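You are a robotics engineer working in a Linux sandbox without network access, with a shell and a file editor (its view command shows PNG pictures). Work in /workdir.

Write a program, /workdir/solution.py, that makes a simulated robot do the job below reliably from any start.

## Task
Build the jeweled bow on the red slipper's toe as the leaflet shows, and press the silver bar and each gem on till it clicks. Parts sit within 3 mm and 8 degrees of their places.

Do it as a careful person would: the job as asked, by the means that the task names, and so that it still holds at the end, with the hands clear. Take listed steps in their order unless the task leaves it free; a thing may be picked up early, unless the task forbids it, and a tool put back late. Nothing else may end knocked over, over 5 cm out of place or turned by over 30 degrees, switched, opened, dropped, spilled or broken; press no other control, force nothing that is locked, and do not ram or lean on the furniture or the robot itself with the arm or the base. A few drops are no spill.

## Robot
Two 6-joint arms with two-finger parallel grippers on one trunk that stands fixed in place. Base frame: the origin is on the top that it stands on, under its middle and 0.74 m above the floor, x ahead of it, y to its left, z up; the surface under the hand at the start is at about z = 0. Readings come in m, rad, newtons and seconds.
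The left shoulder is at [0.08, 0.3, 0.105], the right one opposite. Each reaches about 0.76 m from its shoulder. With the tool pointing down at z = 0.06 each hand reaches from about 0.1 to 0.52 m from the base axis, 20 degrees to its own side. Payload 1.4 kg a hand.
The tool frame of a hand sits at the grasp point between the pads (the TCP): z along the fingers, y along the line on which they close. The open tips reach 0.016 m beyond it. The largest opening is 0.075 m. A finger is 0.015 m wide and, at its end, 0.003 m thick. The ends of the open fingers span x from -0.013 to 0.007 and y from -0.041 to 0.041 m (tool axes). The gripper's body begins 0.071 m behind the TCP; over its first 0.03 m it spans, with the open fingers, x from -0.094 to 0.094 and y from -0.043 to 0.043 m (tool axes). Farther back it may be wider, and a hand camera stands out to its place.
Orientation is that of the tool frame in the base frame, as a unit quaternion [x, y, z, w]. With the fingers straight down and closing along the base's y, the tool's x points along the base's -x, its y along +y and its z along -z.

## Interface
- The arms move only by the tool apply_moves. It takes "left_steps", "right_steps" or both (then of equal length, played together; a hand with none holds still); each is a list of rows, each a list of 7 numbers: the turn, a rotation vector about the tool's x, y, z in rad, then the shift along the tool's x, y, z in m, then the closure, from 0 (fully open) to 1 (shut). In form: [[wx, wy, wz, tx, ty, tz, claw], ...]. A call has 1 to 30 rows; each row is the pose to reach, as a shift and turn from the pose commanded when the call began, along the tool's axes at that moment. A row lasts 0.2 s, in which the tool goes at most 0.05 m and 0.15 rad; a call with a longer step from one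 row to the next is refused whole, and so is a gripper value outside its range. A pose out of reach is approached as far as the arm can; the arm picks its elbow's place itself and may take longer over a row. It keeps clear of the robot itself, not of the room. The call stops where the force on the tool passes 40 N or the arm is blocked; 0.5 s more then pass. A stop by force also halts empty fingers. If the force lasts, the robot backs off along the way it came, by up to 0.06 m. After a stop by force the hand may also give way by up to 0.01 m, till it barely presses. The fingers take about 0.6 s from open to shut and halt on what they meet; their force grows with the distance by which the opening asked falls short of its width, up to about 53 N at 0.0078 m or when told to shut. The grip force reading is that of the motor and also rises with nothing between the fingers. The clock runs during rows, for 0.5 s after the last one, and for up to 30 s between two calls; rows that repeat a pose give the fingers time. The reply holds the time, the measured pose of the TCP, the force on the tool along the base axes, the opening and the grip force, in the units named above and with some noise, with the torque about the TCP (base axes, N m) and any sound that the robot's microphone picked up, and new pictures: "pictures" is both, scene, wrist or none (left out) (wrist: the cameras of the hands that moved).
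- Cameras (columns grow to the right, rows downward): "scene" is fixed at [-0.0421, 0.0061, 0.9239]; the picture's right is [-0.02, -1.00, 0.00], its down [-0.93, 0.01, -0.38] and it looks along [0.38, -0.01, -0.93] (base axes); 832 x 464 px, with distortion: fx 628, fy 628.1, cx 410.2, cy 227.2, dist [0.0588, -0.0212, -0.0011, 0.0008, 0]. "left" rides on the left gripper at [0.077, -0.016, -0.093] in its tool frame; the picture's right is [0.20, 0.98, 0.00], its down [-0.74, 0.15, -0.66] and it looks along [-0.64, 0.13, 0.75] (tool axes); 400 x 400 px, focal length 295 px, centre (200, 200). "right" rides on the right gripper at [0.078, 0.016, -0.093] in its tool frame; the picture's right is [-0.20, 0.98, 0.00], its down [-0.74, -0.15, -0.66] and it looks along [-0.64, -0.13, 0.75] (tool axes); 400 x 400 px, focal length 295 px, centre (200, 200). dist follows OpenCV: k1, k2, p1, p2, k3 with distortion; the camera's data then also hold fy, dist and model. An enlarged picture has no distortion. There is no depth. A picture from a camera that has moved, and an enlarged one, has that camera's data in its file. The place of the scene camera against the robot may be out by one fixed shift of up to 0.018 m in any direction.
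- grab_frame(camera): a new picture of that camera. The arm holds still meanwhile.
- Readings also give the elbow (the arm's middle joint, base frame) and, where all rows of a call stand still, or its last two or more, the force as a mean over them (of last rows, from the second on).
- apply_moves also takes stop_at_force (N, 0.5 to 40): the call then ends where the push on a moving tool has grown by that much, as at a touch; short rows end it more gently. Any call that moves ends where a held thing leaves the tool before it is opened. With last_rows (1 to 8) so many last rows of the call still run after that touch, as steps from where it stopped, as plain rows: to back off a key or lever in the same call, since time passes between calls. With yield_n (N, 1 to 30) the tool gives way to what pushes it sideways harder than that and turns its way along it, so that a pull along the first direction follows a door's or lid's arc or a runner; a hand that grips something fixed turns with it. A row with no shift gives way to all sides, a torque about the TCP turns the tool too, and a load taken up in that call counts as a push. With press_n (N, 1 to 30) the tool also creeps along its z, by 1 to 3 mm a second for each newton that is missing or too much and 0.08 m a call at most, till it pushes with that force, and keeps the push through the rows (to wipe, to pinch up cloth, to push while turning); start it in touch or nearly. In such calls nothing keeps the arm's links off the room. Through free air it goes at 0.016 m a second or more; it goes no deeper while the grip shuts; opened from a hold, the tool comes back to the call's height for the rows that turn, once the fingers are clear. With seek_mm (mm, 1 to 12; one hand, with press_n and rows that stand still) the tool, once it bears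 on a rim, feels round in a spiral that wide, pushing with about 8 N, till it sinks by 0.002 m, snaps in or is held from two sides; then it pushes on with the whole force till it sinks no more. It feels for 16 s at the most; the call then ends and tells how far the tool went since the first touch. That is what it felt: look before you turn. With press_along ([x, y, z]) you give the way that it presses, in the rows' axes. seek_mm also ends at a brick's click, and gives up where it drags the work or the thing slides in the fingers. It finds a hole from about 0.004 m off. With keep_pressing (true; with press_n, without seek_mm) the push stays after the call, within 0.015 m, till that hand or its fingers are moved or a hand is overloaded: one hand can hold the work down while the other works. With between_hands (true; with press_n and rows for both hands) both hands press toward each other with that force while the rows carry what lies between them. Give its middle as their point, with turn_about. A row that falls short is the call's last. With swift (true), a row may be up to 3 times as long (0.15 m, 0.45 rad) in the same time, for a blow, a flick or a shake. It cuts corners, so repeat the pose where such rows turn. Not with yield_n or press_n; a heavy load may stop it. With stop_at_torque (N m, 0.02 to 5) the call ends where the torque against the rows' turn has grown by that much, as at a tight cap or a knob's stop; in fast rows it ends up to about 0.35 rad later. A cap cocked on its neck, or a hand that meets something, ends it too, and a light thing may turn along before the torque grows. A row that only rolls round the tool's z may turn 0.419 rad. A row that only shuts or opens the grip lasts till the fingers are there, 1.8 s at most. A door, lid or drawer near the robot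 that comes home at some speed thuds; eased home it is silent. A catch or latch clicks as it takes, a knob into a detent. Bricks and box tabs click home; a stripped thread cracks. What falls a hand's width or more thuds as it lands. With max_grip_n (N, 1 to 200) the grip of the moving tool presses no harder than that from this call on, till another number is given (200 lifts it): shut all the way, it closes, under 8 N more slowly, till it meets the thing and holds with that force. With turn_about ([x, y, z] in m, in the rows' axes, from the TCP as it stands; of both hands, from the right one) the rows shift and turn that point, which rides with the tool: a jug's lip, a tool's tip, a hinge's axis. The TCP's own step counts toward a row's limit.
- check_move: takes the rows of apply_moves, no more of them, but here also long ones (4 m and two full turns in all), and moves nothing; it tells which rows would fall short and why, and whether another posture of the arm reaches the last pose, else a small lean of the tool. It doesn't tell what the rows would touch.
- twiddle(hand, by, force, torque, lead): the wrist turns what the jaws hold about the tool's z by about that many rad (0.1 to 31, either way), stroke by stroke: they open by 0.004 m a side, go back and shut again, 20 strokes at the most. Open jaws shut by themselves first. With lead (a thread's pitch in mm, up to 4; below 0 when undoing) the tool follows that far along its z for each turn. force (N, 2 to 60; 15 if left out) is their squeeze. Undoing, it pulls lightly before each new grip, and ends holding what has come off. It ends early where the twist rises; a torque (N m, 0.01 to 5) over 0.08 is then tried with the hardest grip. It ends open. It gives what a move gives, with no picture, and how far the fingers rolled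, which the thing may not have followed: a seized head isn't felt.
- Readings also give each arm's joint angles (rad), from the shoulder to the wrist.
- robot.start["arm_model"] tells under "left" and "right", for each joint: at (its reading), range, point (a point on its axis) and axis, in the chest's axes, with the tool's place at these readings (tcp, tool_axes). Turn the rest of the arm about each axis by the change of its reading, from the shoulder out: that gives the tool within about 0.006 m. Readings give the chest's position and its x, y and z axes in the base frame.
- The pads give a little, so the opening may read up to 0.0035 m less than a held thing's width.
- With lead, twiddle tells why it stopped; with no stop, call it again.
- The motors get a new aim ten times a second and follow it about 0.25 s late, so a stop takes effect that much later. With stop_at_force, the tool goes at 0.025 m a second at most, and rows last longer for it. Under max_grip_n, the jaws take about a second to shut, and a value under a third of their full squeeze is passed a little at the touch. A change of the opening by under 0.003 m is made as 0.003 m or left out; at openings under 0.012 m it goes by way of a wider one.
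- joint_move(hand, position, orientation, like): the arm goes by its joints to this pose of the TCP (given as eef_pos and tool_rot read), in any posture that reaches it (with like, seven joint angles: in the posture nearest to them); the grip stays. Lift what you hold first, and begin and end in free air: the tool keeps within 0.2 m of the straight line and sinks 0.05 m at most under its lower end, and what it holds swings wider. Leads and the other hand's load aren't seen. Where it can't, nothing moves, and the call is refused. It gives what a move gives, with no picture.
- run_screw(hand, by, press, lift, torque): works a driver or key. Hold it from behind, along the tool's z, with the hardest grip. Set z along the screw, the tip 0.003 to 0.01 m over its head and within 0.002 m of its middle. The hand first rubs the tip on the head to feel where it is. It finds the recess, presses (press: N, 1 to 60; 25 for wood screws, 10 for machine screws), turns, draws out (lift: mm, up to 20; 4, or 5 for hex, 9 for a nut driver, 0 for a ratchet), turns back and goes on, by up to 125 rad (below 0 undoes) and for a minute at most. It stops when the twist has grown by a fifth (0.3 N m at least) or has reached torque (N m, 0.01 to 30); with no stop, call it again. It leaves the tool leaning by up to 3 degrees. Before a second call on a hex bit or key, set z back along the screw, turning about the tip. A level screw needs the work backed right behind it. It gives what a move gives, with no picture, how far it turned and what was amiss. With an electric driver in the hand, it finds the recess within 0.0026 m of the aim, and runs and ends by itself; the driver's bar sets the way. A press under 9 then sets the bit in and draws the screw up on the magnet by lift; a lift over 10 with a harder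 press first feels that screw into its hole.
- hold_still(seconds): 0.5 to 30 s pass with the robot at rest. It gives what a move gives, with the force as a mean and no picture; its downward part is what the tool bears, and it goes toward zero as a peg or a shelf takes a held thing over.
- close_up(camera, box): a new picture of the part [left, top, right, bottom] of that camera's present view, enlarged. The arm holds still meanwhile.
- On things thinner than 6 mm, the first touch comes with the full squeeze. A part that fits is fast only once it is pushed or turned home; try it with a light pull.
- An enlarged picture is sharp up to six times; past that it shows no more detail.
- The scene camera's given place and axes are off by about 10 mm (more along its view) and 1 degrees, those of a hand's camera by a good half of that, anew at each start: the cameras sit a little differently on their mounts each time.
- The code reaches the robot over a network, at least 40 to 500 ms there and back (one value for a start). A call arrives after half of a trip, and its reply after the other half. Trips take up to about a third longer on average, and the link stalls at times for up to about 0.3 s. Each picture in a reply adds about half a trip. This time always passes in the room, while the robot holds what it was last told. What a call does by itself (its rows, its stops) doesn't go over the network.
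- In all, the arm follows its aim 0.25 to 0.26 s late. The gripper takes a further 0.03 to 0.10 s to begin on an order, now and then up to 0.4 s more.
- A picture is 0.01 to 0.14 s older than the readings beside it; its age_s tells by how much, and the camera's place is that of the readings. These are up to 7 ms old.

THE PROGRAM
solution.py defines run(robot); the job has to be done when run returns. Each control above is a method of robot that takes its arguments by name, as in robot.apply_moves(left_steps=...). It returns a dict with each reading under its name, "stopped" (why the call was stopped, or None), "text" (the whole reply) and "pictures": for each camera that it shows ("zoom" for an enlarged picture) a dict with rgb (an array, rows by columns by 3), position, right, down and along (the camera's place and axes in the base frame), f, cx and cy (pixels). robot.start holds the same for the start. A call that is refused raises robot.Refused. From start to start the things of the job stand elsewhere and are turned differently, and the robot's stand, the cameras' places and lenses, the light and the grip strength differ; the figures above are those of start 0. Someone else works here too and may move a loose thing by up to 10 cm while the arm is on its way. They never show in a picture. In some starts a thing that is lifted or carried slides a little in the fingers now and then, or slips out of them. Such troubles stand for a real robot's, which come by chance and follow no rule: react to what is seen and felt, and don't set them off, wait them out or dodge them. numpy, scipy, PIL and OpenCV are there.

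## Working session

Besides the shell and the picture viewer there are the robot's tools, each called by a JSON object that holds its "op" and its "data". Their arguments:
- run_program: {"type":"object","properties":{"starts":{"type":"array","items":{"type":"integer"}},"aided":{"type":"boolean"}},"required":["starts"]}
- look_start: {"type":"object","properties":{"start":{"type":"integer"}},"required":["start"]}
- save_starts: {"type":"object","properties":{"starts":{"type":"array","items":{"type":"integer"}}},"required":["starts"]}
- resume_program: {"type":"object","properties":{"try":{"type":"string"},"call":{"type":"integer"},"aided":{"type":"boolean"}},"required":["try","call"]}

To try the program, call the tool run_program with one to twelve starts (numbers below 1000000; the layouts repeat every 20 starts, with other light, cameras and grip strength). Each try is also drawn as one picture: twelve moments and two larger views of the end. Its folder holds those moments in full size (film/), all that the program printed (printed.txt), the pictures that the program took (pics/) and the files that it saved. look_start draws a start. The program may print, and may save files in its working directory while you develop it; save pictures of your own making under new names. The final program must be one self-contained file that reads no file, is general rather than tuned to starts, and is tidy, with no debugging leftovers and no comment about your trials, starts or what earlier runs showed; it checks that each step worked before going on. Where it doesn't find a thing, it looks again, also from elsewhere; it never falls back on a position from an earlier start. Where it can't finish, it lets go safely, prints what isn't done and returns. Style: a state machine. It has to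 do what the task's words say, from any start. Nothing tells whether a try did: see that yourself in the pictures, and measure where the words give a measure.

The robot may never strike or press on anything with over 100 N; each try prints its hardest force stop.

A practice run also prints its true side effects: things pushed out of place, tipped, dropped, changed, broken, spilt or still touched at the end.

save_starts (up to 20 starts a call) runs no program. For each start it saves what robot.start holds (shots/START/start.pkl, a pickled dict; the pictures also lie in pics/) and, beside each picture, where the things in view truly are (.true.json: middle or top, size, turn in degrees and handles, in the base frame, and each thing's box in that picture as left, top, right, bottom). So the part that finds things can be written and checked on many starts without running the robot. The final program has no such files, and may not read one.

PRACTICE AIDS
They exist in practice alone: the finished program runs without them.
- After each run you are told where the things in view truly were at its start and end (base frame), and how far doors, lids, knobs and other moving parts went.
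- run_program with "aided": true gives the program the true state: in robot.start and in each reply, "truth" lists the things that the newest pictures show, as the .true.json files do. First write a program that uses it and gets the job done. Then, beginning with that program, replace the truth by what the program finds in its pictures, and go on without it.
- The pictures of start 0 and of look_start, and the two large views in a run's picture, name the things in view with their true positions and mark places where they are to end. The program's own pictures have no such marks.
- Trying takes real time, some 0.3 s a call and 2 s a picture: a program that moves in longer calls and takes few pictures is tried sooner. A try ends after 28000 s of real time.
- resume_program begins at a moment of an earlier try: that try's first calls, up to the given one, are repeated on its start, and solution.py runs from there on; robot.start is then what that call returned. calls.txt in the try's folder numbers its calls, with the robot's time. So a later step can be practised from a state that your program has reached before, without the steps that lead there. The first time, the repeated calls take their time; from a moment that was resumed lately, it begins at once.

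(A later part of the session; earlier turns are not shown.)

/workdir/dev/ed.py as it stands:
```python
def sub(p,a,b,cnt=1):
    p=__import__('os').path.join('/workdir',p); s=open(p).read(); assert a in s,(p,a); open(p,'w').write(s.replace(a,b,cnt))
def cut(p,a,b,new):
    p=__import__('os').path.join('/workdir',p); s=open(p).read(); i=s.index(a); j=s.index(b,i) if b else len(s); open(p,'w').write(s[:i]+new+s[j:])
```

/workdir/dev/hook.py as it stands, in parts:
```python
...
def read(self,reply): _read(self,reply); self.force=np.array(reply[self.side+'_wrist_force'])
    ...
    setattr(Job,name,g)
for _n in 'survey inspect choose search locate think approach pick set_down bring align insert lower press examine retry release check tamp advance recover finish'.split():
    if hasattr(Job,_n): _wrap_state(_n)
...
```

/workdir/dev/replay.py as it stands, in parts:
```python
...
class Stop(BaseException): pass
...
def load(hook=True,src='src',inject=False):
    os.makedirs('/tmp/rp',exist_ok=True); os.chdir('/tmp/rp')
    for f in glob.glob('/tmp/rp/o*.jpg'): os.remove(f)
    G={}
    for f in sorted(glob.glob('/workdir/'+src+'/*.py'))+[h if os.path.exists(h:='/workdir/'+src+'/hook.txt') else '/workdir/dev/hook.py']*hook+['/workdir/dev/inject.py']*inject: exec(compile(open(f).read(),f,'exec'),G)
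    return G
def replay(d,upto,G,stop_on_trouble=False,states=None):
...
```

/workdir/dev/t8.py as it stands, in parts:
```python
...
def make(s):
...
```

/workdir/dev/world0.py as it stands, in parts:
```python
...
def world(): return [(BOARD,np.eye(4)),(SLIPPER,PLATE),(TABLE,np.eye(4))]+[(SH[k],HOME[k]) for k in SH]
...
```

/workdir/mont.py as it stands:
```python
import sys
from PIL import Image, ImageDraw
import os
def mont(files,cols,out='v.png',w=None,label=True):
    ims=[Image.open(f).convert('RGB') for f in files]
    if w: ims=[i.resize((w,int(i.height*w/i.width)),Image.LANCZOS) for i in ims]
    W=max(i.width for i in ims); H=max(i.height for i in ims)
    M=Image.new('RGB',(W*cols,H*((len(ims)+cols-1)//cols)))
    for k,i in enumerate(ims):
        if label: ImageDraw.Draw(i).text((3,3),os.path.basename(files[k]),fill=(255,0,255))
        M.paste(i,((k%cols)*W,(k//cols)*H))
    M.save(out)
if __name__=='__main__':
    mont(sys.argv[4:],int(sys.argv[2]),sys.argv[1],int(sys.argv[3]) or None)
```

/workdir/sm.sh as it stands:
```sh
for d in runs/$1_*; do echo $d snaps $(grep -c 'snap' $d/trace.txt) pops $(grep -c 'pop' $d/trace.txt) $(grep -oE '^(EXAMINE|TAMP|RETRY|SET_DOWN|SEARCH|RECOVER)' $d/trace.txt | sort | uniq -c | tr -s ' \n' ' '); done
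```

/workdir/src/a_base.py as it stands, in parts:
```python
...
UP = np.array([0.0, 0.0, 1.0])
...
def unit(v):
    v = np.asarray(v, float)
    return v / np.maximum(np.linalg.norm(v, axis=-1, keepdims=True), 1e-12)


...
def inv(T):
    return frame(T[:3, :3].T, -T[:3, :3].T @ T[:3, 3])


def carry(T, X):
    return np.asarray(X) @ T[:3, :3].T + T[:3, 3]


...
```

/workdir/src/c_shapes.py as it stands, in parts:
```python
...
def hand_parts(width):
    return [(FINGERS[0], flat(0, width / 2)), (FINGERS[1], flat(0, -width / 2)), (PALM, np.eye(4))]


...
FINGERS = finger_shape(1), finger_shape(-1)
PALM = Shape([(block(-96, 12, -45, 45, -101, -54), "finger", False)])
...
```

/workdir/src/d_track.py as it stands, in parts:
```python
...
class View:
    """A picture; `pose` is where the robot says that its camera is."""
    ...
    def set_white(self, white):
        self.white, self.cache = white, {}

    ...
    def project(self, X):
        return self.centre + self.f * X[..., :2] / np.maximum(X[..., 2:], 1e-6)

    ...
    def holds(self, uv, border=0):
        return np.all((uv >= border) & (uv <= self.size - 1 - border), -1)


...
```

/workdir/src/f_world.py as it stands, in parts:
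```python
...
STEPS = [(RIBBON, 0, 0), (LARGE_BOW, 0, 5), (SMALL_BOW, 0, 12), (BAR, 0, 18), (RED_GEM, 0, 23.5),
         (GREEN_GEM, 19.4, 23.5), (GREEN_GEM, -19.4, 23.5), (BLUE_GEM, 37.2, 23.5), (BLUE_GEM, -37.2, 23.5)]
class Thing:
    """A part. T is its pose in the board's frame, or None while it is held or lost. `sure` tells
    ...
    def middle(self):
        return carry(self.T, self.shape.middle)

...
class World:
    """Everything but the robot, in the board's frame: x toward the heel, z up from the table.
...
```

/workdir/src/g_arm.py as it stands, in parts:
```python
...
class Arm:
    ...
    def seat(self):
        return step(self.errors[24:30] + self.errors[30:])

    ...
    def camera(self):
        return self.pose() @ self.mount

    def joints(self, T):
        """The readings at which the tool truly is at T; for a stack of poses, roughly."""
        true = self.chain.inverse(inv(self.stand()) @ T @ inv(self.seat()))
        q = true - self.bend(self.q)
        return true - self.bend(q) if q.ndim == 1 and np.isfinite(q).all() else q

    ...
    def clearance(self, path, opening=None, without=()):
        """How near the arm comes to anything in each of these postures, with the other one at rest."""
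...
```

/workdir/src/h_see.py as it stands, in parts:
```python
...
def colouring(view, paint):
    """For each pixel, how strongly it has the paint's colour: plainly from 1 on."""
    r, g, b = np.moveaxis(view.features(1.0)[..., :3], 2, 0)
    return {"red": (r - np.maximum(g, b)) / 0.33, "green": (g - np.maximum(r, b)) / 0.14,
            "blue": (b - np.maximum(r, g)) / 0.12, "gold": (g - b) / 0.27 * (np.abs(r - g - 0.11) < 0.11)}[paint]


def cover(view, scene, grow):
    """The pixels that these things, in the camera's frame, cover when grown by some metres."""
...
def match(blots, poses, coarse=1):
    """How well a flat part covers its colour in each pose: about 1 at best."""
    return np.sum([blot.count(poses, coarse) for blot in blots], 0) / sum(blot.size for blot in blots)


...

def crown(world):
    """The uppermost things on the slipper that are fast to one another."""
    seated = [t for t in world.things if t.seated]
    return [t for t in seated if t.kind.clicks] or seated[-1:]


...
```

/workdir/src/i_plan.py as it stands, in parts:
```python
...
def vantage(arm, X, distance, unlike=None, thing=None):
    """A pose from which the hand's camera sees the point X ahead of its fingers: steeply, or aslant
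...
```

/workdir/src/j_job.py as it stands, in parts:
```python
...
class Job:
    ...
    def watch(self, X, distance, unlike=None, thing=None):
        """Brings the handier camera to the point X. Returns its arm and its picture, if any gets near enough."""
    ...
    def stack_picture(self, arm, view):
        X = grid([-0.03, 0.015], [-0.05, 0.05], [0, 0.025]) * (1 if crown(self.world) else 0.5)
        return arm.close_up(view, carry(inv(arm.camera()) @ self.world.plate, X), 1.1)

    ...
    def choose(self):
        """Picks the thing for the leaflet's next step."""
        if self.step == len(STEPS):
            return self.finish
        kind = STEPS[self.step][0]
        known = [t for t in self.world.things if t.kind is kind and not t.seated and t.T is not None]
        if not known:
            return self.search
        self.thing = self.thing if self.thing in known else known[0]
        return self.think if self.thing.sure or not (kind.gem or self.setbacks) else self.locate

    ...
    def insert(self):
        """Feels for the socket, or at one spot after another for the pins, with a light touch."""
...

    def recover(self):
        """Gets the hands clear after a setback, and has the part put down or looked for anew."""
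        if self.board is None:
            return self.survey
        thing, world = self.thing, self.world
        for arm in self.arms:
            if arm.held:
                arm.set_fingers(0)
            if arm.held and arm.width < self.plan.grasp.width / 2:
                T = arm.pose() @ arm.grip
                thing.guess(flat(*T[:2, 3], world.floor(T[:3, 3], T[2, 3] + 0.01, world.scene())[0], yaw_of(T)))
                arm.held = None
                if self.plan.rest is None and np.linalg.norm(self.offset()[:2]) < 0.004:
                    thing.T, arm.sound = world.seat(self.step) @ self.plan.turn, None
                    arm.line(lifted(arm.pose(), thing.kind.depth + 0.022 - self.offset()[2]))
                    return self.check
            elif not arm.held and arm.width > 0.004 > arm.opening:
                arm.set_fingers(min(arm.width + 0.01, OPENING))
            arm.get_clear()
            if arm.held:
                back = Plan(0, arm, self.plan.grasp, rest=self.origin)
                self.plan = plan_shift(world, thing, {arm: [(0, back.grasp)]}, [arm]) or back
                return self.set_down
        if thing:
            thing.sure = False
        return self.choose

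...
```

{"op": "run_program", "data": {"starts": [701,703,707,709,711,714,716,717,718,719,801,806]}}

```text
start 701: the program ran to its end; ended at 707 s after 290 calls; force stops 0; side effects: none; picture: runs/041_start701/film.png
truly, at the start (base frame, m): ribbon tail piece middle [0.295, 0.285, 0.023], turned -90.0 degrees; large bow middle [0.425, 0.35, 0.024], turned -90.0 degrees; small bow middle [0.435, -0.03, 0.023], turned -90.0 degrees; setting bar middle [0.31, 0.38, 0.024], turned 0.0 degrees; square gem middle [0.464, 0.072, 0.018], turned -28.0 degrees; round gem middle [0.374, -0.11, 0.018], turned 36.0 degrees; round gem middle [0.256, -0.074, 0.021], turned 160.0 degrees; round gem middle [0.232, -0.037, 0.006], turned -79.0 degrees; round gem middle [0.376, 0.034, 0.018], turned 90.0 degrees; flat glitter slipper middle [0.36, 0.16, 0.048], turned -90.0 degrees; bow work board middle [0.36, 0.16, 0.014], turned -90.0 degrees; bow leaflet middle [0.611, 0.13, 0.133], turned -92.0 degrees
truly, at the end (base frame, m): ribbon tail piece middle [0.279, 0.157, 0.064], turned -89.0 degrees; large bow middle [0.299, 0.157, 0.07], turned 91.0 degrees; small bow middle [0.299, 0.157, 0.077], turned -89.0 degrees; setting bar middle [0.299, 0.157, 0.085], turned -89.0 degrees; square gem middle [0.299, 0.157, 0.092], turned -89.0 degrees; round gem middle [0.298, 0.177, 0.092], turned 17.0 degrees; round gem middle [0.299, 0.138, 0.092], turned 45.0 degrees; round gem middle [0.299, 0.12, 0.092], turned -103.0 degrees; round gem middle [0.298, 0.194, 0.092], turned -104.0 degrees; flat glitter slipper middle [0.361, 0.158, 0.048], turned -89.0 degrees; bow work board middle [0.36, 0.16, 0.014], turned -90.0 degrees; bow leaflet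 middle [0.611, 0.13, 0.133], turned -92.0 degrees

start 703: the program ran to its end; ended at 567 s after 238 calls; force stops 0; side effects: none; picture: runs/041_start703/film.png
truly, at the start (base frame, m): ribbon tail piece middle [0.195, 0.435, 0.023], turned -90.0 degrees; large bow middle [0.325, 0.5, 0.024], turned -90.0 degrees; small bow middle [0.335, 0.12, 0.023], turned -90.0 degrees; setting bar middle [0.21, 0.53, 0.024], turned 0.0 degrees; square gem middle [0.242, 0.189, 0.021], turned 122.0 degrees; round gem middle [0.212, 0.069, 0.021], turned 155.0 degrees; round gem middle [0.093, 0.127, 0.006], turned 58.0 degrees; round gem middle [0.3, 0.017, 0.006], turned -155.0 degrees; round gem middle [0.369, 0.381, 0.018], turned -95.0 degrees; bow leaflet middle [0.501, 0.324, 0.133], turned -89.0 degrees; flat glitter slipper middle [0.26, 0.31, 0.048], turned -90.0 degrees; bow work board middle [0.26, 0.31, 0.014], turned -90.0 degrees
truly, at the end (base frame, m): ribbon tail piece middle [0.18, 0.311, 0.064], turned -91.0 degrees; large bow middle [0.2, 0.31, 0.07], turned -91.0 degrees; small bow middle [0.2, 0.311, 0.077], turned 89.0 degrees; setting bar middle [0.2, 0.31, 0.085], turned 90.0 degrees; square gem middle [0.2, 0.31, 0.092], turned -91.0 degrees; round gem middle [0.2, 0.33, 0.092], turned 15.0 degrees; round gem middle [0.2, 0.291, 0.092], turned -46.0 degrees; round gem middle [0.2, 0.273, 0.092], turned 104.0 degrees; flat glitter slipper middle [0.262, 0.31, 0.048], turned -91.0 degrees; bow work board middle [0.26, 0.31, 0.014], turned -90.0 degrees; bow leaflet middle [0.501, 0.324, 0.133], turned -89.0 degrees

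start 707: the program ran to its end; ended at 563 s after 234 calls; force stops 0; side effects: none; picture: runs/041_start707/film.png
truly, at the start (base frame, m): ribbon tail piece middle [0.295, 0.335, 0.023], turned -90.0 degrees; large bow middle [0.425, 0.4, 0.024], turned -90.0 degrees; small bow middle [0.435, 0.02, 0.023], turned -90.0 degrees; setting bar middle [0.31, 0.43, 0.024], turned 0.0 degrees; round gem middle [0.268, 0.019, 0.021], turned 157.0 degrees; round gem middle [0.32, -0.018, 0.021], turned -66.0 degrees; round gem middle [0.395, -0.115, 0.006], turned -45.0 degrees; round gem middle [0.476, -0.003, 0.018], turned -168.0 degrees; flat glitter slipper middle [0.36, 0.21, 0.048], turned -90.0 degrees; bow work board middle [0.36, 0.21, 0.014], turned -90.0 degrees; bow leaflet middle [0.62, 0.23, 0.133], turned -88.0 degrees
truly, at the end (base frame, m): ribbon tail piece middle [0.277, 0.208, 0.064], turned -91.0 degrees; large bow middle [0.297, 0.208, 0.07], turned -91.0 degrees; small bow middle [0.297, 0.208, 0.077], turned -91.0 degrees; setting bar middle [0.297, 0.208, 0.085], turned -91.0 degrees; square gem middle [0.297, 0.208, 0.092], turned -1.0 degrees; round gem middle [0.297, 0.189, 0.092], turned -166.0 degrees; round gem middle [0.297, 0.228, 0.092], turned -15.0 degrees; round gem middle [0.297, 0.245, 0.092], turned -106.0 degrees; round gem middle [0.297, 0.171, 0.092], turned -166.0 degrees; flat glitter slipper middle [0.359, 0.208, 0.048], turned -90.0 degrees; bow work board middle [0.36, 0.21, 0.014], turned -90.0 degrees; bow leaflet middle [0.62, 0.23, 0.133], turned -88.0 degrees

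start 709: the program ran to its end; ended at 501 s after 194 calls; force stops 0; side effects: none; picture: runs/041_start709/film.png
truly, at the start (base frame, m): ribbon tail piece middle [0.295, 0.385, 0.023], turned -90.0 degrees; large bow middle [0.425, 0.45, 0.024], turned -90.0 degrees; small bow middle [0.435, 0.07, 0.023], turned -90.0 degrees; setting bar middle [0.31, 0.48, 0.024], turned 0.0 degrees; square gem middle [0.341, 0.157, 0.021], turned -26.0 degrees; round gem middle [0.285, 0.173, 0.018], turned 119.0 degrees; round gem middle [0.369, 0.347, 0.018], turned 110.0 degrees; flat glitter slipper middle [0.36, 0.26, 0.048], turned -90.0 degrees; bow work board middle [0.36, 0.26, 0.014], turned -90.0 degrees; bow leaflet middle [0.619, 0.347, 0.133], turned -90.0 degrees
truly, at the end (base frame, m): ribbon tail piece middle [0.277, 0.261, 0.064], turned -91.0 degrees; large bow middle [0.298, 0.26, 0.07], turned -91.0 degrees; small bow middle [0.297, 0.26, 0.077], turned -91.0 degrees; setting bar middle [0.298, 0.26, 0.085], turned -90.0 degrees; square gem middle [0.298, 0.26, 0.092], turned -90.0 degrees; round gem middle [0.298, 0.28, 0.092], turned -166.0 degrees; round gem middle [0.297, 0.241, 0.092], turned 104.0 degrees; round gem middle [0.297, 0.223, 0.092], turned 134.0 degrees; round gem middle [0.298, 0.297, 0.092], turned 75.0 degrees; flat glitter slipper middle [0.36, 0.26, 0.048], turned -90.0 degrees; bow work board middle [0.36, 0.26, 0.014], turned -90.0 degrees; bow leaflet middle [0.619, 0.347, 0.133], turned -90.0 degrees
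Setback: the green gem is not where it was

start 711: the program ran to its end; ended at 544 s after 230 calls; force stops 0; side effects: none; picture: runs/041_start711/film.png
truly, at the start (base frame, m): ribbon tail piece middle [0.245, 0.435, 0.023], turned -90.0 degrees; large bow middle [0.375, 0.5, 0.024], turned -90.0 degrees; small bow middle [0.385, 0.12, 0.023], turned -90.0 degrees; setting bar middle [0.26, 0.53, 0.024], turned 0.0 degrees; square gem middle [0.326, 0.171, 0.019], turned -40.0 degrees; round gem middle [0.211, 0.134, 0.021], turned 93.0 degrees; round gem middle [0.207, 0.227, 0.018], turned -169.0 degrees; round gem middle [0.199, 0.098, 0.02], turned 102.0 degrees; round gem middle [0.367, 0.214, 0.018], turned -11.0 degrees; flat glitter slipper middle [0.31, 0.31, 0.048], turned -90.0 degrees; bow work board middle [0.31, 0.31, 0.014], turned -90.0 degrees
truly, at the end (base frame, m): ribbon tail piece middle [0.23, 0.306, 0.064], turned -89.0 degrees; large bow middle [0.25, 0.307, 0.07], turned -89.0 degrees; small bow middle [0.25, 0.307, 0.077], turned -89.0 degrees; setting bar middle [0.25, 0.307, 0.085], turned -89.0 degrees; square gem middle [0.25, 0.307, 0.092], turned -90.0 degrees; round gem middle [0.25, 0.287, 0.092], turned 46.0 degrees; round gem middle [0.249, 0.326, 0.092], turned 16.0 degrees; round gem middle [0.25, 0.27, 0.092], turned -15.0 degrees; round gem middle [0.249, 0.344, 0.092], turned 167.0 degrees; flat glitter slipper middle [0.312, 0.307, 0.048], turned -89.0 degrees; bow work board middle [0.31, 0.31, 0.014], turned -90.0 degrees

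start 714: the program ran to its end; ended at 506 s after 206 calls; force stops 0; side effects: none; picture: runs/041_start714/film.png
truly, at the start (base frame, m): ribbon tail piece middle [0.295, 0.385, 0.023], turned -90.0 degrees; large bow middle [0.425, 0.45, 0.024], turned -90.0 degrees; small bow middle [0.435, 0.07, 0.023], turned -90.0 degrees; setting bar middle [0.31, 0.48, 0.024], turned 0.0 degrees; square gem middle [0.381, 0.101, 0.018], turned -11.0 degrees; round gem middle [0.292, 0.179, 0.018], turned -29.0 degrees; round gem middle [0.45, -0.001, 0.018], turned -1.0 degrees; round gem middle [0.413, 0.358, 0.018], turned 12.0 degrees; flat glitter slipper middle [0.36, 0.26, 0.048], turned -90.0 degrees; bow work board middle [0.36, 0.26, 0.014], turned -90.0 degrees; bow leaflet middle [0.601, 0.294, 0.133], turned -91.0 degrees
truly, at the end (base frame, m): ribbon tail piece middle [0.278, 0.258, 0.064], turned -89.0 degrees; large bow middle [0.298, 0.259, 0.07], turned -89.0 degrees; small bow middle [0.298, 0.259, 0.077], turned -89.0 degrees; setting bar middle [0.298, 0.258, 0.085], turned -90.0 degrees; square gem middle [0.298, 0.258, 0.092], turned -1.0 degrees; round gem middle [0.298, 0.278, 0.092], turned 165.0 degrees; round gem middle [0.298, 0.239, 0.092], turned 104.0 degrees; round gem middle [0.298, 0.221, 0.092], turned 15.0 degrees; round gem middle [0.298, 0.295, 0.092], turned 165.0 degrees; flat glitter slipper middle [0.36, 0.258, 0.048], turned -90.0 degrees; bow work board middle [0.36, 0.26, 0.014], turned -90.0 degrees; bow leaflet middle [0.601, 0.294, 0.133], turned -91.0 degrees

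start 716: the program ran to its end; ended at 535 s after 211 calls; force stops 0; side effects: none; picture: runs/041_start716/film.png
truly, at the start (base frame, m): ribbon tail piece middle [0.195, 0.385, 0.023], turned -90.0 degrees; large bow middle [0.325, 0.45, 0.024], turned -90.0 degrees; small bow middle [0.335, 0.07, 0.023], turned -90.0 degrees; setting bar middle [0.21, 0.48, 0.024], turned 0.0 degrees; square gem middle [0.234, 0.128, 0.021], turned 143.0 degrees; round gem middle [0.148, 0.005, 0.018], turned 55.0 degrees; round gem middle [0.165, 0.058, 0.021], turned 165.0 degrees; round gem middle [0.322, -0.003, 0.018], turned -25.0 degrees; round gem middle [0.249, 0.349, 0.018], turned -149.0 degrees; flat glitter slipper middle [0.26, 0.26, 0.048], turned -90.0 degrees; bow work board middle [0.26, 0.26, 0.014], turned -90.0 degrees
truly, at the end (base frame, m): ribbon tail piece middle [0.179, 0.259, 0.064], turned -91.0 degrees; large bow middle [0.199, 0.258, 0.07], turned 89.0 degrees; small bow middle [0.199, 0.258, 0.077], turned -91.0 degrees; setting bar middle [0.199, 0.259, 0.085], turned -90.0 degrees; square gem middle [0.199, 0.259, 0.092], turned 90.0 degrees; round gem middle [0.199, 0.278, 0.092], turned -105.0 degrees; round gem middle [0.199, 0.239, 0.092], turned 45.0 degrees; round gem middle [0.199, 0.296, 0.092], turned -15.0 degrees; round gem middle [0.198, 0.222, 0.092], turned 104.0 degrees; flat glitter slipper middle [0.261, 0.258, 0.048], turned -90.0 degrees; bow work board middle [0.26, 0.26, 0.014], turned -90.0 degrees

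start 717: the program ran to its end; ended at 506 s after 209 calls; force stops 0; side effects: none; picture: runs/041_start717/film.png
truly, at the start (base frame, m): ribbon tail piece middle [0.295, 0.435, 0.023], turned -90.0 degrees; large bow middle [0.425, 0.5, 0.024], turned -90.0 degrees; small bow middle [0.435, 0.12, 0.023], turned -90.0 degrees; setting bar middle [0.31, 0.53, 0.024], turned 0.0 degrees; square gem middle [0.331, 0.228, 0.018], turned 46.0 degrees; round gem middle [0.426, -0.025, 0.006], turned 43.0 degrees; round gem middle [0.257, 0.172, 0.021], turned -114.0 degrees; round gem middle [0.373, 0.008, 0.006], turned 135.0 degrees; round gem middle [0.365, 0.384, 0.018], turned -128.0 degrees; flat glitter slipper middle [0.36, 0.31, 0.048], turned -90.0 degrees; bow work board middle [0.36, 0.31, 0.014], turned -90.0 degrees
truly, at the end (base frame, m): ribbon tail piece middle [0.277, 0.309, 0.064], turned -90.0 degrees; large bow middle [0.297, 0.309, 0.07], turned -90.0 degrees; small bow middle [0.297, 0.309, 0.077], turned -90.0 degrees; setting bar middle [0.296, 0.309, 0.085], turned -91.0 degrees; square gem middle [0.296, 0.309, 0.092], turned -1.0 degrees; round gem middle [0.297, 0.328, 0.092], turned -76.0 degrees; round gem middle [0.296, 0.289, 0.092], turned 133.0 degrees; round gem middle [0.296, 0.272, 0.092], turned 44.0 degrees; round gem middle [0.297, 0.346, 0.092], turned 14.0 degrees; flat glitter slipper middle [0.359, 0.308, 0.048], turned -90.0 degrees; bow work board middle [0.36, 0.31, 0.014], turned -90.0 degrees

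start 718: the program ran to its end; ended at 523 s after 208 calls; force stops 0; side effects: none; picture: runs/041_start718/film.png
truly, at the start (base frame, m): ribbon tail piece middle [0.245, 0.285, 0.023], turned -90.0 degrees; large bow middle [0.375, 0.35, 0.024], turned -90.0 degrees; small bow middle [0.385, -0.03, 0.023], turned -90.0 degrees; setting bar middle [0.26, 0.38, 0.024], turned 0.0 degrees; square gem middle [0.361, 0.073, 0.018], turned -108.0 degrees; round gem middle [0.193, -0.02, 0.018], turned 57.0 degrees; round gem middle [0.235, -0.058, 0.021], turned 127.0 degrees; round gem middle [0.261, -0.103, 0.018], turned 77.0 degrees; round gem middle [0.427, 0.001, 0.018], turned 28.0 degrees; flat glitter slipper middle [0.31, 0.16, 0.048], turned -90.0 degrees; bow work board middle [0.31, 0.16, 0.014], turned -90.0 degrees; bow leaflet middle [0.571, 0.08, 0.133], turned -88.0 degrees
truly, at the end (base frame, m): ribbon tail piece middle [0.228, 0.161, 0.064], turned -91.0 degrees; large bow middle [0.248, 0.16, 0.07], turned 89.0 degrees; small bow middle [0.248, 0.161, 0.077], turned -91.0 degrees; setting bar middle [0.248, 0.161, 0.085], turned -90.0 degrees; square gem middle [0.248, 0.161, 0.092], turned -180.0 degrees; round gem middle [0.248, 0.18, 0.092], turned 164.0 degrees; round gem middle [0.248, 0.141, 0.092], turned 164.0 degrees; round gem middle [0.249, 0.198, 0.092], turned 135.0 degrees; round gem middle [0.248, 0.124, 0.092], turned -135.0 degrees; flat glitter slipper middle [0.31, 0.16, 0.048], turned -91.0 degrees; bow work board middle [0.31, 0.16, 0.014], turned -90.0 degrees; bow leaflet middle [0.571, 0.08, 0.133], turned -88.0 degrees

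start 719: the program ran to its end; ended at 556 s after 231 calls; force stops 0; side effects: none; picture: runs/041_start719/film.png
truly, at the start (base frame, m): ribbon tail piece middle [0.295, 0.335, 0.023], turned -90.0 degrees; large bow middle [0.425, 0.4, 0.024], turned -90.0 degrees; small bow middle [0.435, 0.02, 0.023], turned -90.0 degrees; setting bar middle [0.31, 0.43, 0.024], turned 0.0 degrees; square gem middle [0.398, 0.097, 0.018], turned -144.0 degrees; round gem middle [0.428, -0.091, 0.006], turned -49.0 degrees; round gem middle [0.386, -0.039, 0.018], turned 149.0 degrees; round gem middle [0.346, -0.02, 0.021], turned -70.0 degrees; round gem middle [0.413, 0.315, 0.018], turned -64.0 degrees; flat glitter slipper middle [0.36, 0.21, 0.048], turned -90.0 degrees; bow work board middle [0.36, 0.21, 0.014], turned -90.0 degrees; bow leaflet middle [0.606, 0.26, 0.133], turned -87.0 degrees
truly, at the end (base frame, m): ribbon tail piece middle [0.276, 0.207, 0.064], turned -91.0 degrees; large bow middle [0.296, 0.207, 0.07], turned -91.0 degrees; small bow middle [0.296, 0.207, 0.077], turned -91.0 degrees; setting bar middle [0.296, 0.207, 0.085], turned -89.0 degrees; square gem middle [0.296, 0.207, 0.092], turned 1.0 degrees; round gem middle [0.297, 0.188, 0.092], turned -75.0 degrees; round gem middle [0.296, 0.227, 0.092], turned 16.0 degrees; round gem middle [0.297, 0.17, 0.092], turned -74.0 degrees; round gem middle [0.296, 0.244, 0.092], turned 136.0 degrees; flat glitter slipper middle [0.358, 0.208, 0.048], turned -90.0 degrees; bow work board middle [0.36, 0.21, 0.014], turned -90.0 degrees; bow leaflet middle [0.606, 0.26, 0.133], turned -87.0 degrees

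start 801: the program ran to its end; ended at 690 s after 259 calls; force stops 0; side effects: none; picture: runs/041_start801/film.png
truly, at the start (base frame, m): ribbon tail piece middle [0.295, 0.285, 0.023], turned -90.0 degrees; large bow middle [0.425, 0.35, 0.024], turned -90.0 degrees; small bow middle [0.435, -0.03, 0.023], turned -90.0 degrees; setting bar middle [0.31, 0.38, 0.024], turned 0.0 degrees; square gem middle [0.464, 0.072, 0.018], turned -28.0 degrees; round gem middle [0.374, -0.11, 0.018], turned 36.0 degrees; round gem middle [0.256, -0.074, 0.021], turned 160.0 degrees; round gem middle [0.232, -0.037, 0.006], turned -79.0 degrees; round gem middle [0.376, 0.034, 0.018], turned 90.0 degrees; flat glitter slipper middle [0.36, 0.16, 0.048], turned -90.0 degrees; bow work board middle [0.36, 0.16, 0.014], turned -90.0 degrees; bow leaflet middle [0.611, 0.13, 0.133], turned -92.0 degrees
truly, at the end (base frame, m): ribbon tail piece middle [0.278, 0.159, 0.064], turned -90.0 degrees; large bow middle [0.298, 0.159, 0.07], turned 90.0 degrees; small bow middle [0.298, 0.159, 0.077], turned -90.0 degrees; setting bar middle [0.298, 0.158, 0.085], turned -90.0 degrees; square gem middle [0.298, 0.158, 0.092], turned -90.0 degrees; round gem middle [0.298, 0.139, 0.092], turned 14.0 degrees; round gem middle [0.298, 0.178, 0.092], turned 45.0 degrees; round gem middle [0.298, 0.121, 0.092], turned -105.0 degrees; round gem middle [0.297, 0.195, 0.092], turned 15.0 degrees; flat glitter slipper middle [0.36, 0.158, 0.048], turned -90.0 degrees; bow work board middle [0.36, 0.16, 0.014], turned -90.0 degrees; bow leaflet middle [0.611, 0.13, 0.133], turned -92.0 degrees

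start 806: the program ran to its end; ended at 614 s after 237 calls; force stops 0; side effects: none; picture: runs/041_start806/film.png
truly, at the start (base frame, m): ribbon tail piece middle [0.245, 0.185, 0.023], turned -90.0 degrees; large bow middle [0.375, 0.25, 0.024], turned -90.0 degrees; small bow middle [0.385, -0.13, 0.023], turned -90.0 degrees; setting bar middle [0.26, 0.28, 0.024], turned 0.0 degrees; square gem middle [0.368, -0.052, 0.018], turned 178.0 degrees; round gem middle [0.192, -0.126, 0.018], turned -116.0 degrees; round gem middle [0.343, -0.196, 0.018], turned -43.0 degrees; round gem middle [0.182, -0.06, 0.006], turned 98.0 degrees; round gem middle [0.401, 0.167, 0.018], turned 60.0 degrees; bow leaflet middle [0.555, 0.119, 0.133], turned -91.0 degrees; flat glitter slipper middle [0.31, 0.06, 0.048], turned -90.0 degrees; bow work board middle [0.31, 0.06, 0.014], turned -90.0 degrees
truly, at the end (base frame, m): ribbon tail piece middle [0.228, 0.058, 0.064], turned -90.0 degrees; large bow middle [0.248, 0.058, 0.07], turned 90.0 degrees; small bow middle [0.248, 0.058, 0.077], turned -90.0 degrees; setting bar middle [0.248, 0.058, 0.085], turned -91.0 degrees; square gem middle [0.248, 0.058, 0.092], turned 179.0 degrees; round gem middle [0.248, 0.039, 0.092], turned -46.0 degrees; round gem middle [0.248, 0.078, 0.092], turned -75.0 degrees; round gem middle [0.247, 0.021, 0.092], turned -45.0 degrees; round gem middle [0.248, 0.095, 0.092], turned 14.0 degrees; flat glitter slipper middle [0.31, 0.059, 0.048], turned -90.0 degrees; bow work board middle [0.31, 0.06, 0.014], turned -90.0 degrees; bow leaflet middle [0.555, 0.119, 0.133], turned -91.0 degrees
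```

```bash
cd /workdir && cp -r src keep/src_041 && sh sm.sh 041; ls runs/041_start703/film; tail -12 runs/041_start703/trace.txt; grep -l "" runs/041_*/printed.txt | xargs grep -H . | head
```

```text
runs/041_start701 snaps 6 pops 0 1 EXAMINE 3 SET_DOWN 1 TAMP
runs/041_start703 snaps 6 pops 0 1 EXAMINE 11 SEARCH 1 TAMP
runs/041_start707 snaps 6 pops 0 7 SEARCH 2 SET_DOWN
runs/041_start709 snaps 6 pops 0 1 RECOVER
runs/041_start711 snaps 6 pops 0 1 EXAMINE 2 SET_DOWN
runs/041_start714 snaps 6 pops 0
runs/041_start716 snaps 6 pops 0
runs/041_start717 snaps 6 pops 0 1 SET_DOWN
runs/041_start718 snaps 6 pops 0 2 EXAMINE 1 TAMP
runs/041_start719 snaps 6 pops 0 2 EXAMINE 1 TAMP
runs/041_start801 snaps 6 pops 0 1 EXAMINE 2 SET_DOWN
runs/041_start806 snaps 6 pops 0 1 SET_DOWN
00_0s.png
01_28s.png
02_55s.png
03_79s.png
04_106s.png
05_143s.png
06_183s.png
07_231s.png
08_298s.png
09_378s.png
10_472s.png
11_567s.png
FINISH step 9 #237 t 562
   travel #238 l to [ 41.78 -13.96 194.46] off [-2.57 -0.51 -1.28  0.34  0.42 -0.81] F [-2.4  0.9 -2.5] w 20.3 
ribbon True [-79.92   0.12  64.5 ]
large bow True [-59.92  -0.05  70.5 ]
small bow True [-59.92  -0.05  77.  ]
silver bar True [-59.92  -0.05  84.  ]
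red gem True [-59.92  -0.05  91.75]
green gem True [-59.76  19.35  91.75]
green gem True [-60.09 -19.45  91.75]
blue gem True [-59.6   37.15  91.75]
blue gem True [-60.24 -37.25  91.75]
END step 9 calls 238 pics 85 t 566.6 cpu 41 real 1062
runs/041_start709/printed.txt:Setback: the green gem is not where it was
```

View /workdir/runs/041_start703/film.png

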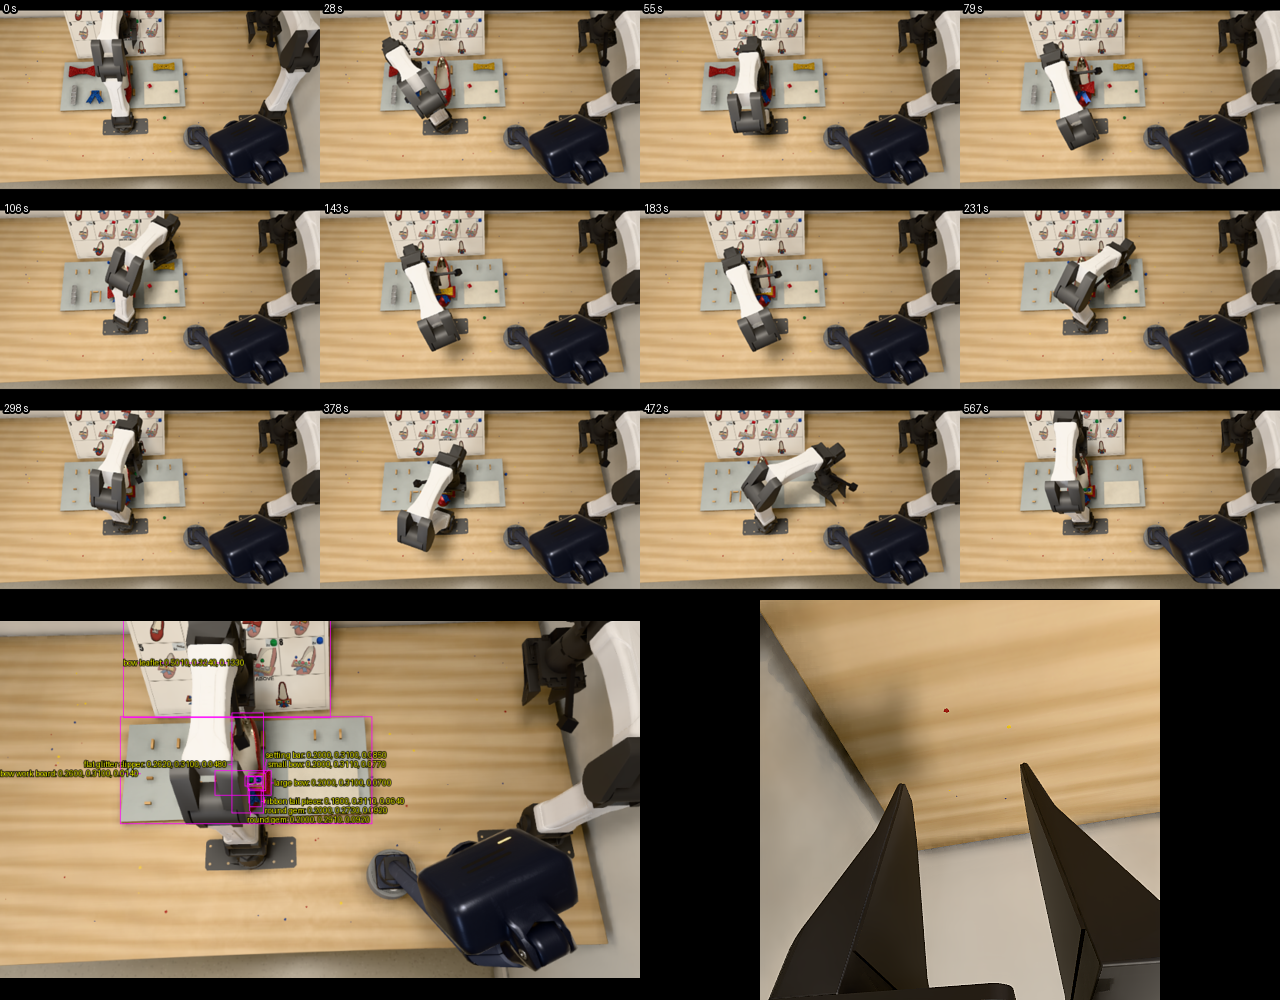

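```bash
cd /workdir && python3 mont.py a.png 3 500 $(ls runs/041_start703/o*.jpg | tail -3); grep -n "snap\|^[A-Z]" runs/041_start703/trace.txt | cut -c1-110 | tail -42
```

```text
221:BRING step 6 #150 t 351
223:ALIGN step 6 #152 t 361
229:INSERT step 6 #155 t 364
232:PRESS step 6 #157 t 371
237:EXAMINE step 6 #161 t 378
240:RELEASE step 6 #163 t 378
242:CHECK step 6 #165 t 381
247:TAMP step 6 #167 t 384
253:     push #172 [ 0.46 -0.89 -2.27 -0.33  0.09 -0.03] F [ 1.6 -1.2 16.4] w 0.0  snap
256:LOCATE step 7 #174 t 399
261:THINK step 7 #176 t 402
263:APPROACH step 7 #176 t 402
268:PICK step 7 #179 t 406
272:BRING step 7 #183 t 416
274:ALIGN step 7 #185 t 425
279:INSERT step 7 #188 t 428
282:PRESS step 7 #190 t 434
284:     push #192 [ 0.28 -0.08 -2.47 -0.15  0.56 -0.05] F [-0.5  4.1 16.2] w 11.2  snap
286:RELEASE step 7 #193 t 439
288:SEARCH step 8 #195 t 442
290:SEARCH step 8 #197 t 447
293:SEARCH step 8 #198 t 452
296:SEARCH step 8 #199 t 455
299:SEARCH step 8 #200 t 458
302:SEARCH step 8 #201 t 460
305:SEARCH step 8 #202 t 463
308:SEARCH step 8 #203 t 466
311:SEARCH step 8 #204 t 469
314:SEARCH step 8 #205 t 472
322:SEARCH step 8 #213 t 502
327:LOCATE step 8 #215 t 514
332:THINK step 8 #217 t 517
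334:APPROACH step 8 #217 t 517
339:PICK step 8 #220 t 521
343:BRING step 8 #224 t 531
345:ALIGN step 8 #226 t 542
350:INSERT step 8 #229 t 545
354:PRESS step 8 #232 t 554
356:     push #234 [ 0.56 -0.61 -2.18 -0.35  0.63 -0.06] F [ 0.9 -2.1 15.1] w 11.2  snap
358:RELEASE step 8 #235 t 559
360:FINISH step 9 #237 t 562
371:END step 9 calls 238 pics 85 t 566.6 cpu 41 real 1062
```

View /workdir/a.png

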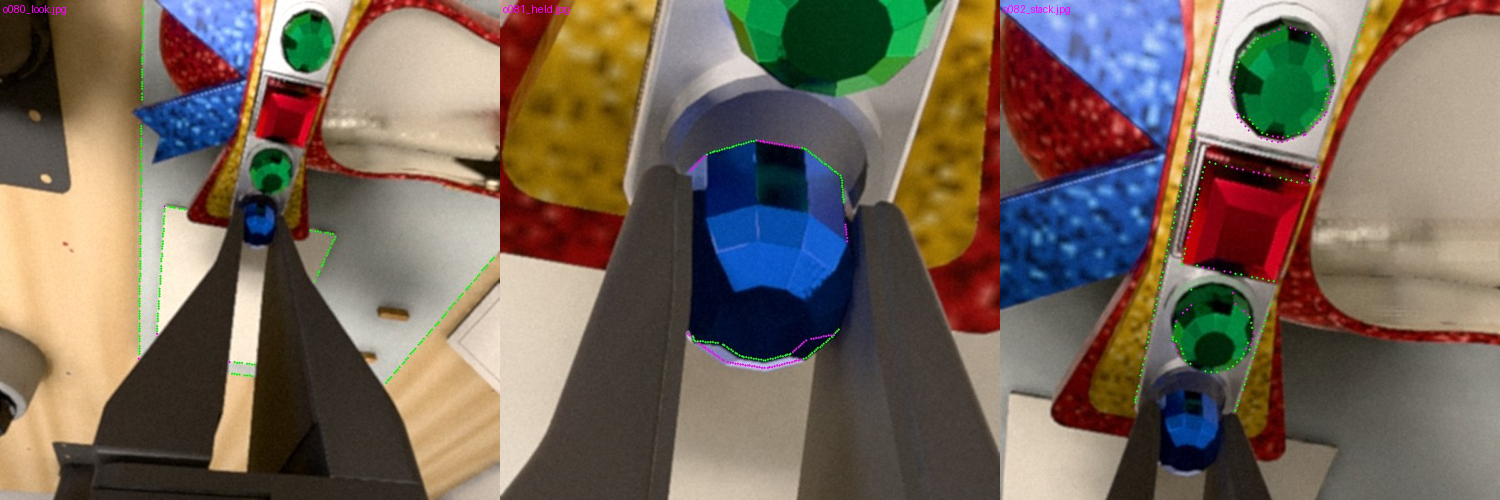

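```bash
cd /workdir && cat > dev/t47.py <<'EOF'
import sys; sys.path.insert(0,'/workdir/dev')
from lib import *
import re
def mk(v):
    V=View.__new__(View); V.rgb=v['rgb'].astype(np.float32); V.f=v['f']; V.centre=v['centre']; V.size=np.array(V.rgb.shape[1::-1]); V.set_white(v['white']); return V
full={};empty={}
for d in sorted(glob.glob('/workdir/runs/04[01]_*')):
    M=pickle.load(open(d+'/meas.pkl','rb')); state=None
    for l in open(d+'/trace.txt'):
        m=re.match(r'([A-Z_]+) step (\d)',l)
        if m: state,st=m[1],int(m[2]); continue
        m=re.match(r'\s+look o(\d+) (\w+)',l)
        if m and st>=4 and state in('ALIGN','LOCATE','SEARCH','APPROACH'):
            e=M[int(m[1])]; V=mk(e['views'][0]); T=inv(e['cams'][m[2]]); w=World(); w.plate=e['plate']
            hand=cover(V,hand_parts(0.03) and [(s,P) for n,P in e['others'] for s in [dict(F0=FINGERS[0],F1=FINGERS[1],PALM=PALM).get(n)] if s],0.003)
            for k in range(4,9):
                if k==st: continue
                kind=STEPS[k][0]; P=T@w.seat(k); uv=V.project(carry(P,kind.shape.points))
                if not V.holds(uv).all() or P[2,3]<0.05 or -unit(P[:3,3])@P[:3,2]<0.8: continue
                c=cover(V,[(kind.shape,P)],0)
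                if (c&hand).any(): continue
                (full if k<st else empty).setdefault(kind.name,[]).append(((colouring(V,kind.paint)[c]>1).mean(),d[-12:],m[1]))
for n,D in (('full',full),('empty',empty)):
    for k,v in D.items():
        v.sort(); print(n,k,len(v),'med %.2f'%v[len(v)//2][0],['%.2f %s %s'%x for x in (v[:4] if n=='full' else v[-4:])])
EOF
python3 dev/t47.py
```

```text
full red gem 73 med 0.79 ['0.65 041_start801 064', '0.68 040_start712 072', '0.68 040_start715 068', '0.69 040_start704 059']
full green gem 67 med 0.80 ['0.45 040_start712 072', '0.49 041_start703 061', '0.52 040_start710 068', '0.59 041_start701 074']
full blue gem 1 med 0.89 ['0.89 041_start716 061']
empty green gem 46 med 0.00 ['0.00 041_start801 032', '0.00 041_start801 039', '0.00 041_start806 034', '0.00 041_start806 043']
empty blue gem 56 med 0.00 ['0.00 041_start801 039', '0.00 041_start801 043', '0.00 041_start801 049', '0.00 041_start806 034']
```

```bash
cd /workdir && cat > /tmp/e2.py <<'EOF'
exec(open('/workdir/dev/ed.py').read())
sub('src/j_job.py','''        if self.step == len(STEPS):
            return self.finish
''','''        if self.step == len(STEPS):
            return self.review
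''')
sub('src/j_job.py','''    def recover(self):
''','''    def review(self):
        """Looks whether each gem still sits in the finished bow."""
        unseen, X, last = [t for t in self.world.things if t.kind.gem], self.world.plate[:3, 3] + UP * 0.025, None
        for _ in range(3):
            arm, view = self.watch(X, 0.21, last) if unseen else (None, None)
            if arm:
                near, last = self.stack_picture(arm, view), unit(X - arm.camera()[:3, 3])
                unseen = [gem for gem in unseen if not in_place(arm, near, gem)]
        for gem in unseen:
            print(f"Not done: a {gem.kind.name} does not show in its seat")
        return self.finish

    def recover(self):
''')
sub('src/h_see.py','''def crown(world):
''','''def in_place(arm, view, gem):
    """Whether a gem's colour shows where it should be."""
    place = cover(view, [(gem.shape, inv(arm.camera()) @ gem.T)], 0)
    return np.sum(place & (colouring(view, gem.kind.paint) > 1)) > 0.2 * place.sum()


def crown(world):
''')
sub('dev/hook.py','tamp advance recover finish','tamp advance review recover finish')
EOF
python3 /tmp/e2.py; cat src/a_base.py | head -40; cat build.py; cat > dev/t48.py <<'EOF'
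# vantage for the final look in all layouts
__name__='x'
exec(open('/workdir/dev/t8.py').read())
for s in range(20):
    w,L,R=make(s); w.things=[Thing(k) for k,_,_ in STEPS]
    for k,t in enumerate(w.things): t.T=w.seat(k); t.seated=True
    X=w.plate[:3,3]+UP*.025; out='%d'%s
    for a in (L,R):
        v=vantage(a,X,.21)
        if v:
            C=v[1]@a.mount; uv=[carry(inv(C),t.middle()) for t in w.things[4:]]; uv=np.array([200+295*u[:2]/u[2] for u in uv])
            out+=' | %s c%.1f rows %.0f-%.0f cols %.0f-%.0f gap %.0f'%(a.side,v[0],uv[:,1].min(),uv[:,1].max(),uv[:,0].min(),uv[:,0].max(),a.clearance([a.joints(v[1])],.05)[0]*1e3)
    print(out)
EOF
python3 dev/t48.py
```

```text
"""Builds the jeweled bow on the slipper's toe: the ribbon, the large bow, the small bow, the silver
bar and the five gems, in the leaflet's order.

All poses are measured by fitting the outlines of known shapes to pictures. The work board is the
common frame, and each arm corrects its own readings by what its camera shows of it. A part is taken
(and turned upright first, if need be), aligned over its seat in one view, felt into place and pressed
till it clicks. `Job`, at the end, is the state machine.
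"""

import re
from functools import lru_cache

import cv2
import numpy as np
from scipy.spatial import ConvexHull
from scipy.spatial.distance import cdist
from scipy.spatial.transform import Rotation

MM = 1e-3
DEG = np.pi / 180
UP = np.array([0.0, 0.0, 1.0])
COMPASS = np.array([(np.cos(a), np.sin(a)) for a in np.arange(0, 360, 10) * DEG])


# ---------------------------------------------------------------- rigid motions

def unit(v):
    v = np.asarray(v, float)
    return v / np.maximum(np.linalg.norm(v, axis=-1, keepdims=True), 1e-12)


def wrap(a, period=2 * np.pi):
    return (a + period / 2) % period - period / 2


def rot(v):
    return Rotation.from_rotvec(np.array(v, float)).as_matrix()


def rotvec(R):
import sys,glob
files=sys.argv[1:] or sorted(glob.glob('src/*.py'))
txt='\n\n\n'.join(open(f).read().strip('\n') for f in files)
open('solution.py','w').write(txt.rstrip()+'\n')
compile(txt,'solution.py','exec')
0 | left c1.7 rows 40-159 cols 201-201 gap 60 | right c2.2 rows 90-113 cols 145-256 gap 64
1 | left c1.5 rows 44-155 cols 181-222 gap 67 | right c3.3 rows 51-152 cols 174-231 gap 47
2 | left c1.9 rows 101-113 cols 146-256 gap 68 | right c7.4 rows 104-112 cols 161-235 gap 19
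3 | left c5.9 rows 54-148 cols 172-217 gap 30
4 | left c2.4 rows 54-146 cols 163-235 gap 59 | right c7.8 rows 104-112 cols 160-235 gap 47
5 | left c2.6 rows 101-113 cols 146-256 gap 52 | right c4.2 rows 99-105 cols 149-253 gap 30
6 | left c1.7 rows 40-158 cols 200-202 gap 67 | right c1.8 rows 44-155 cols 181-219 gap 61
7 | left c1.9 rows 100-113 cols 146-256 gap 68 | right c7.3 rows 104-112 cols 161-235 gap 19
8 | left c6.0 rows 54-148 cols 172-217 gap 30
9 | left c2.0 rows 96-117 cols 144-253 gap 70
10 | left c1.9 rows 100-113 cols 146-256 gap 67 | right c7.4 rows 104-112 cols 161-235 gap 18
11 | left c3.6 rows 96-117 cols 144-253 gap 37 | right c7.8 rows 104-112 cols 161-235 gap 47
12 | left c2.7 rows 95-117 cols 144-253 gap 37
13 | left c1.9 rows 100-113 cols 146-256 gap 68 | right c7.3 rows 104-112 cols 161-235 gap 18
14 | left c2.1 rows 96-117 cols 144-253 gap 70
15 | left c3.7 rows 100-113 cols 146-256 gap 43 | right c7.8 rows 91-121 cols 176-222 gap 48
16 | left c5.7 rows 97-118 cols 144-253 gap 41 | right c4.6 rows 51-152 cols 174-231 gap 39
17 | left c2.4 rows 54-146 cols 163-235 gap 59 | right c7.9 rows 104-112 cols 161-235 gap 48
18 | left c2.3 rows 83-128 cols 154-253 gap 57 | right c2.9 rows 44-155 cols 181-219 gap 46
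19 | left c1.9 rows 100-113 cols 146-256 gap 67 | right c7.3 rows 104-112 cols 161-235 gap 19
```

```bash
cd /workdir && cat > dev/t49.py <<'EOF'
import sys; sys.path.insert(0,'/workdir/dev')
from replay import *
G=load(); views=[]
_look=G['Arm'].look
def look(self,*a,**k):
    v=_look(self,*a,**k); views[:]=[self,v,self.q,self.errors.copy()]; return v
G['Arm'].look=look
def watch_end(self):
    arm,v,arm.q,arm.errors=views
    self.watch=lambda *a:(print('watch',a) or (arm,v)); self.stack_picture=lambda a,v:v
    print(rev(self)); raise Stop()
rev=G['Job'].review; G['Job'].review=watch_end
J=replay('runs/041_start716',400,G); print(J.step)
EOF
python3 dev/t49.py; python3 build.py; python3 -m pyflakes solution.py 2>&1 | head; awk 'length>120' solution.py | wc -l; wc -l solution.py; grep -n -i "start [0-9]\|trial\|debug\|open(\|truth\|run [0-9]" solution.py; grep -n "#" solution.py | grep -v -- "-----"
```

```text
watch (array([-0.06, -0.  ,  0.09]), 0.21, None)
<bound method _wrap_state.<locals>.g of <Job object at 0x7fc81b239e80>>
9
python3.13: No module named pyflakes
0
2447 solution.py
529:        """How well steps in the features (points by trials by 4) match: about 1 if they do."""
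579:    """The error within the prior at which the outline matches best, by shrinking random trials."""
591:        trials = rng.standard_normal((900, len(z))) @ scatter.T
592:        trials[0] = 0
593:        uv = line.u[:, None] + np.einsum("pkz,tz->ptk", J, trials)
597:        score = np.mean(np.clip(like, 0, 0.8) * view.holds(uv), 0) - 0.002 * np.sum((z + trials) ** 2, 1)
598:        best = trials[np.argsort(-score)[:25]]
1393:    for climbers, trials, coarse, strides in ((100, 15, 4, (16, 14, 12, 10, 8, 6)), (12, 40, 2, (8, 6, 5, 4, 3, 3)),
1398:            x = rng.normal(0, stride, (climbers, trials, 7)) * np.linspace(0, 1, trials)[:, None]
1399:            R = rot(x[..., :3].reshape(-1, 3) * DEG) @ np.repeat(R, trials, 0)
1402:            best = score.reshape(climbers, trials).argmax(1) + trials * np.arange(climbers)
198:# Shares of red, green and blue in each surface, with the board's grey as white.
374:# Sections through a finger in mm: z, its ends along x, and its pad and back along y.
756:# The leaflet's steps: the part, and its seat across and above the slipper's plate in mm.
866:# What makes the true tool differ from the readings: the stand (6), the joints' zeros (6), their
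867:# sag under the hand's weight (6) and their play (6), the tool's seat (6), and a rest (6) that
868:# holds only near one posture.
1976:# Where a part is tried on its pins, from where they seem to be: a honeycomb, from the middle outward.
```

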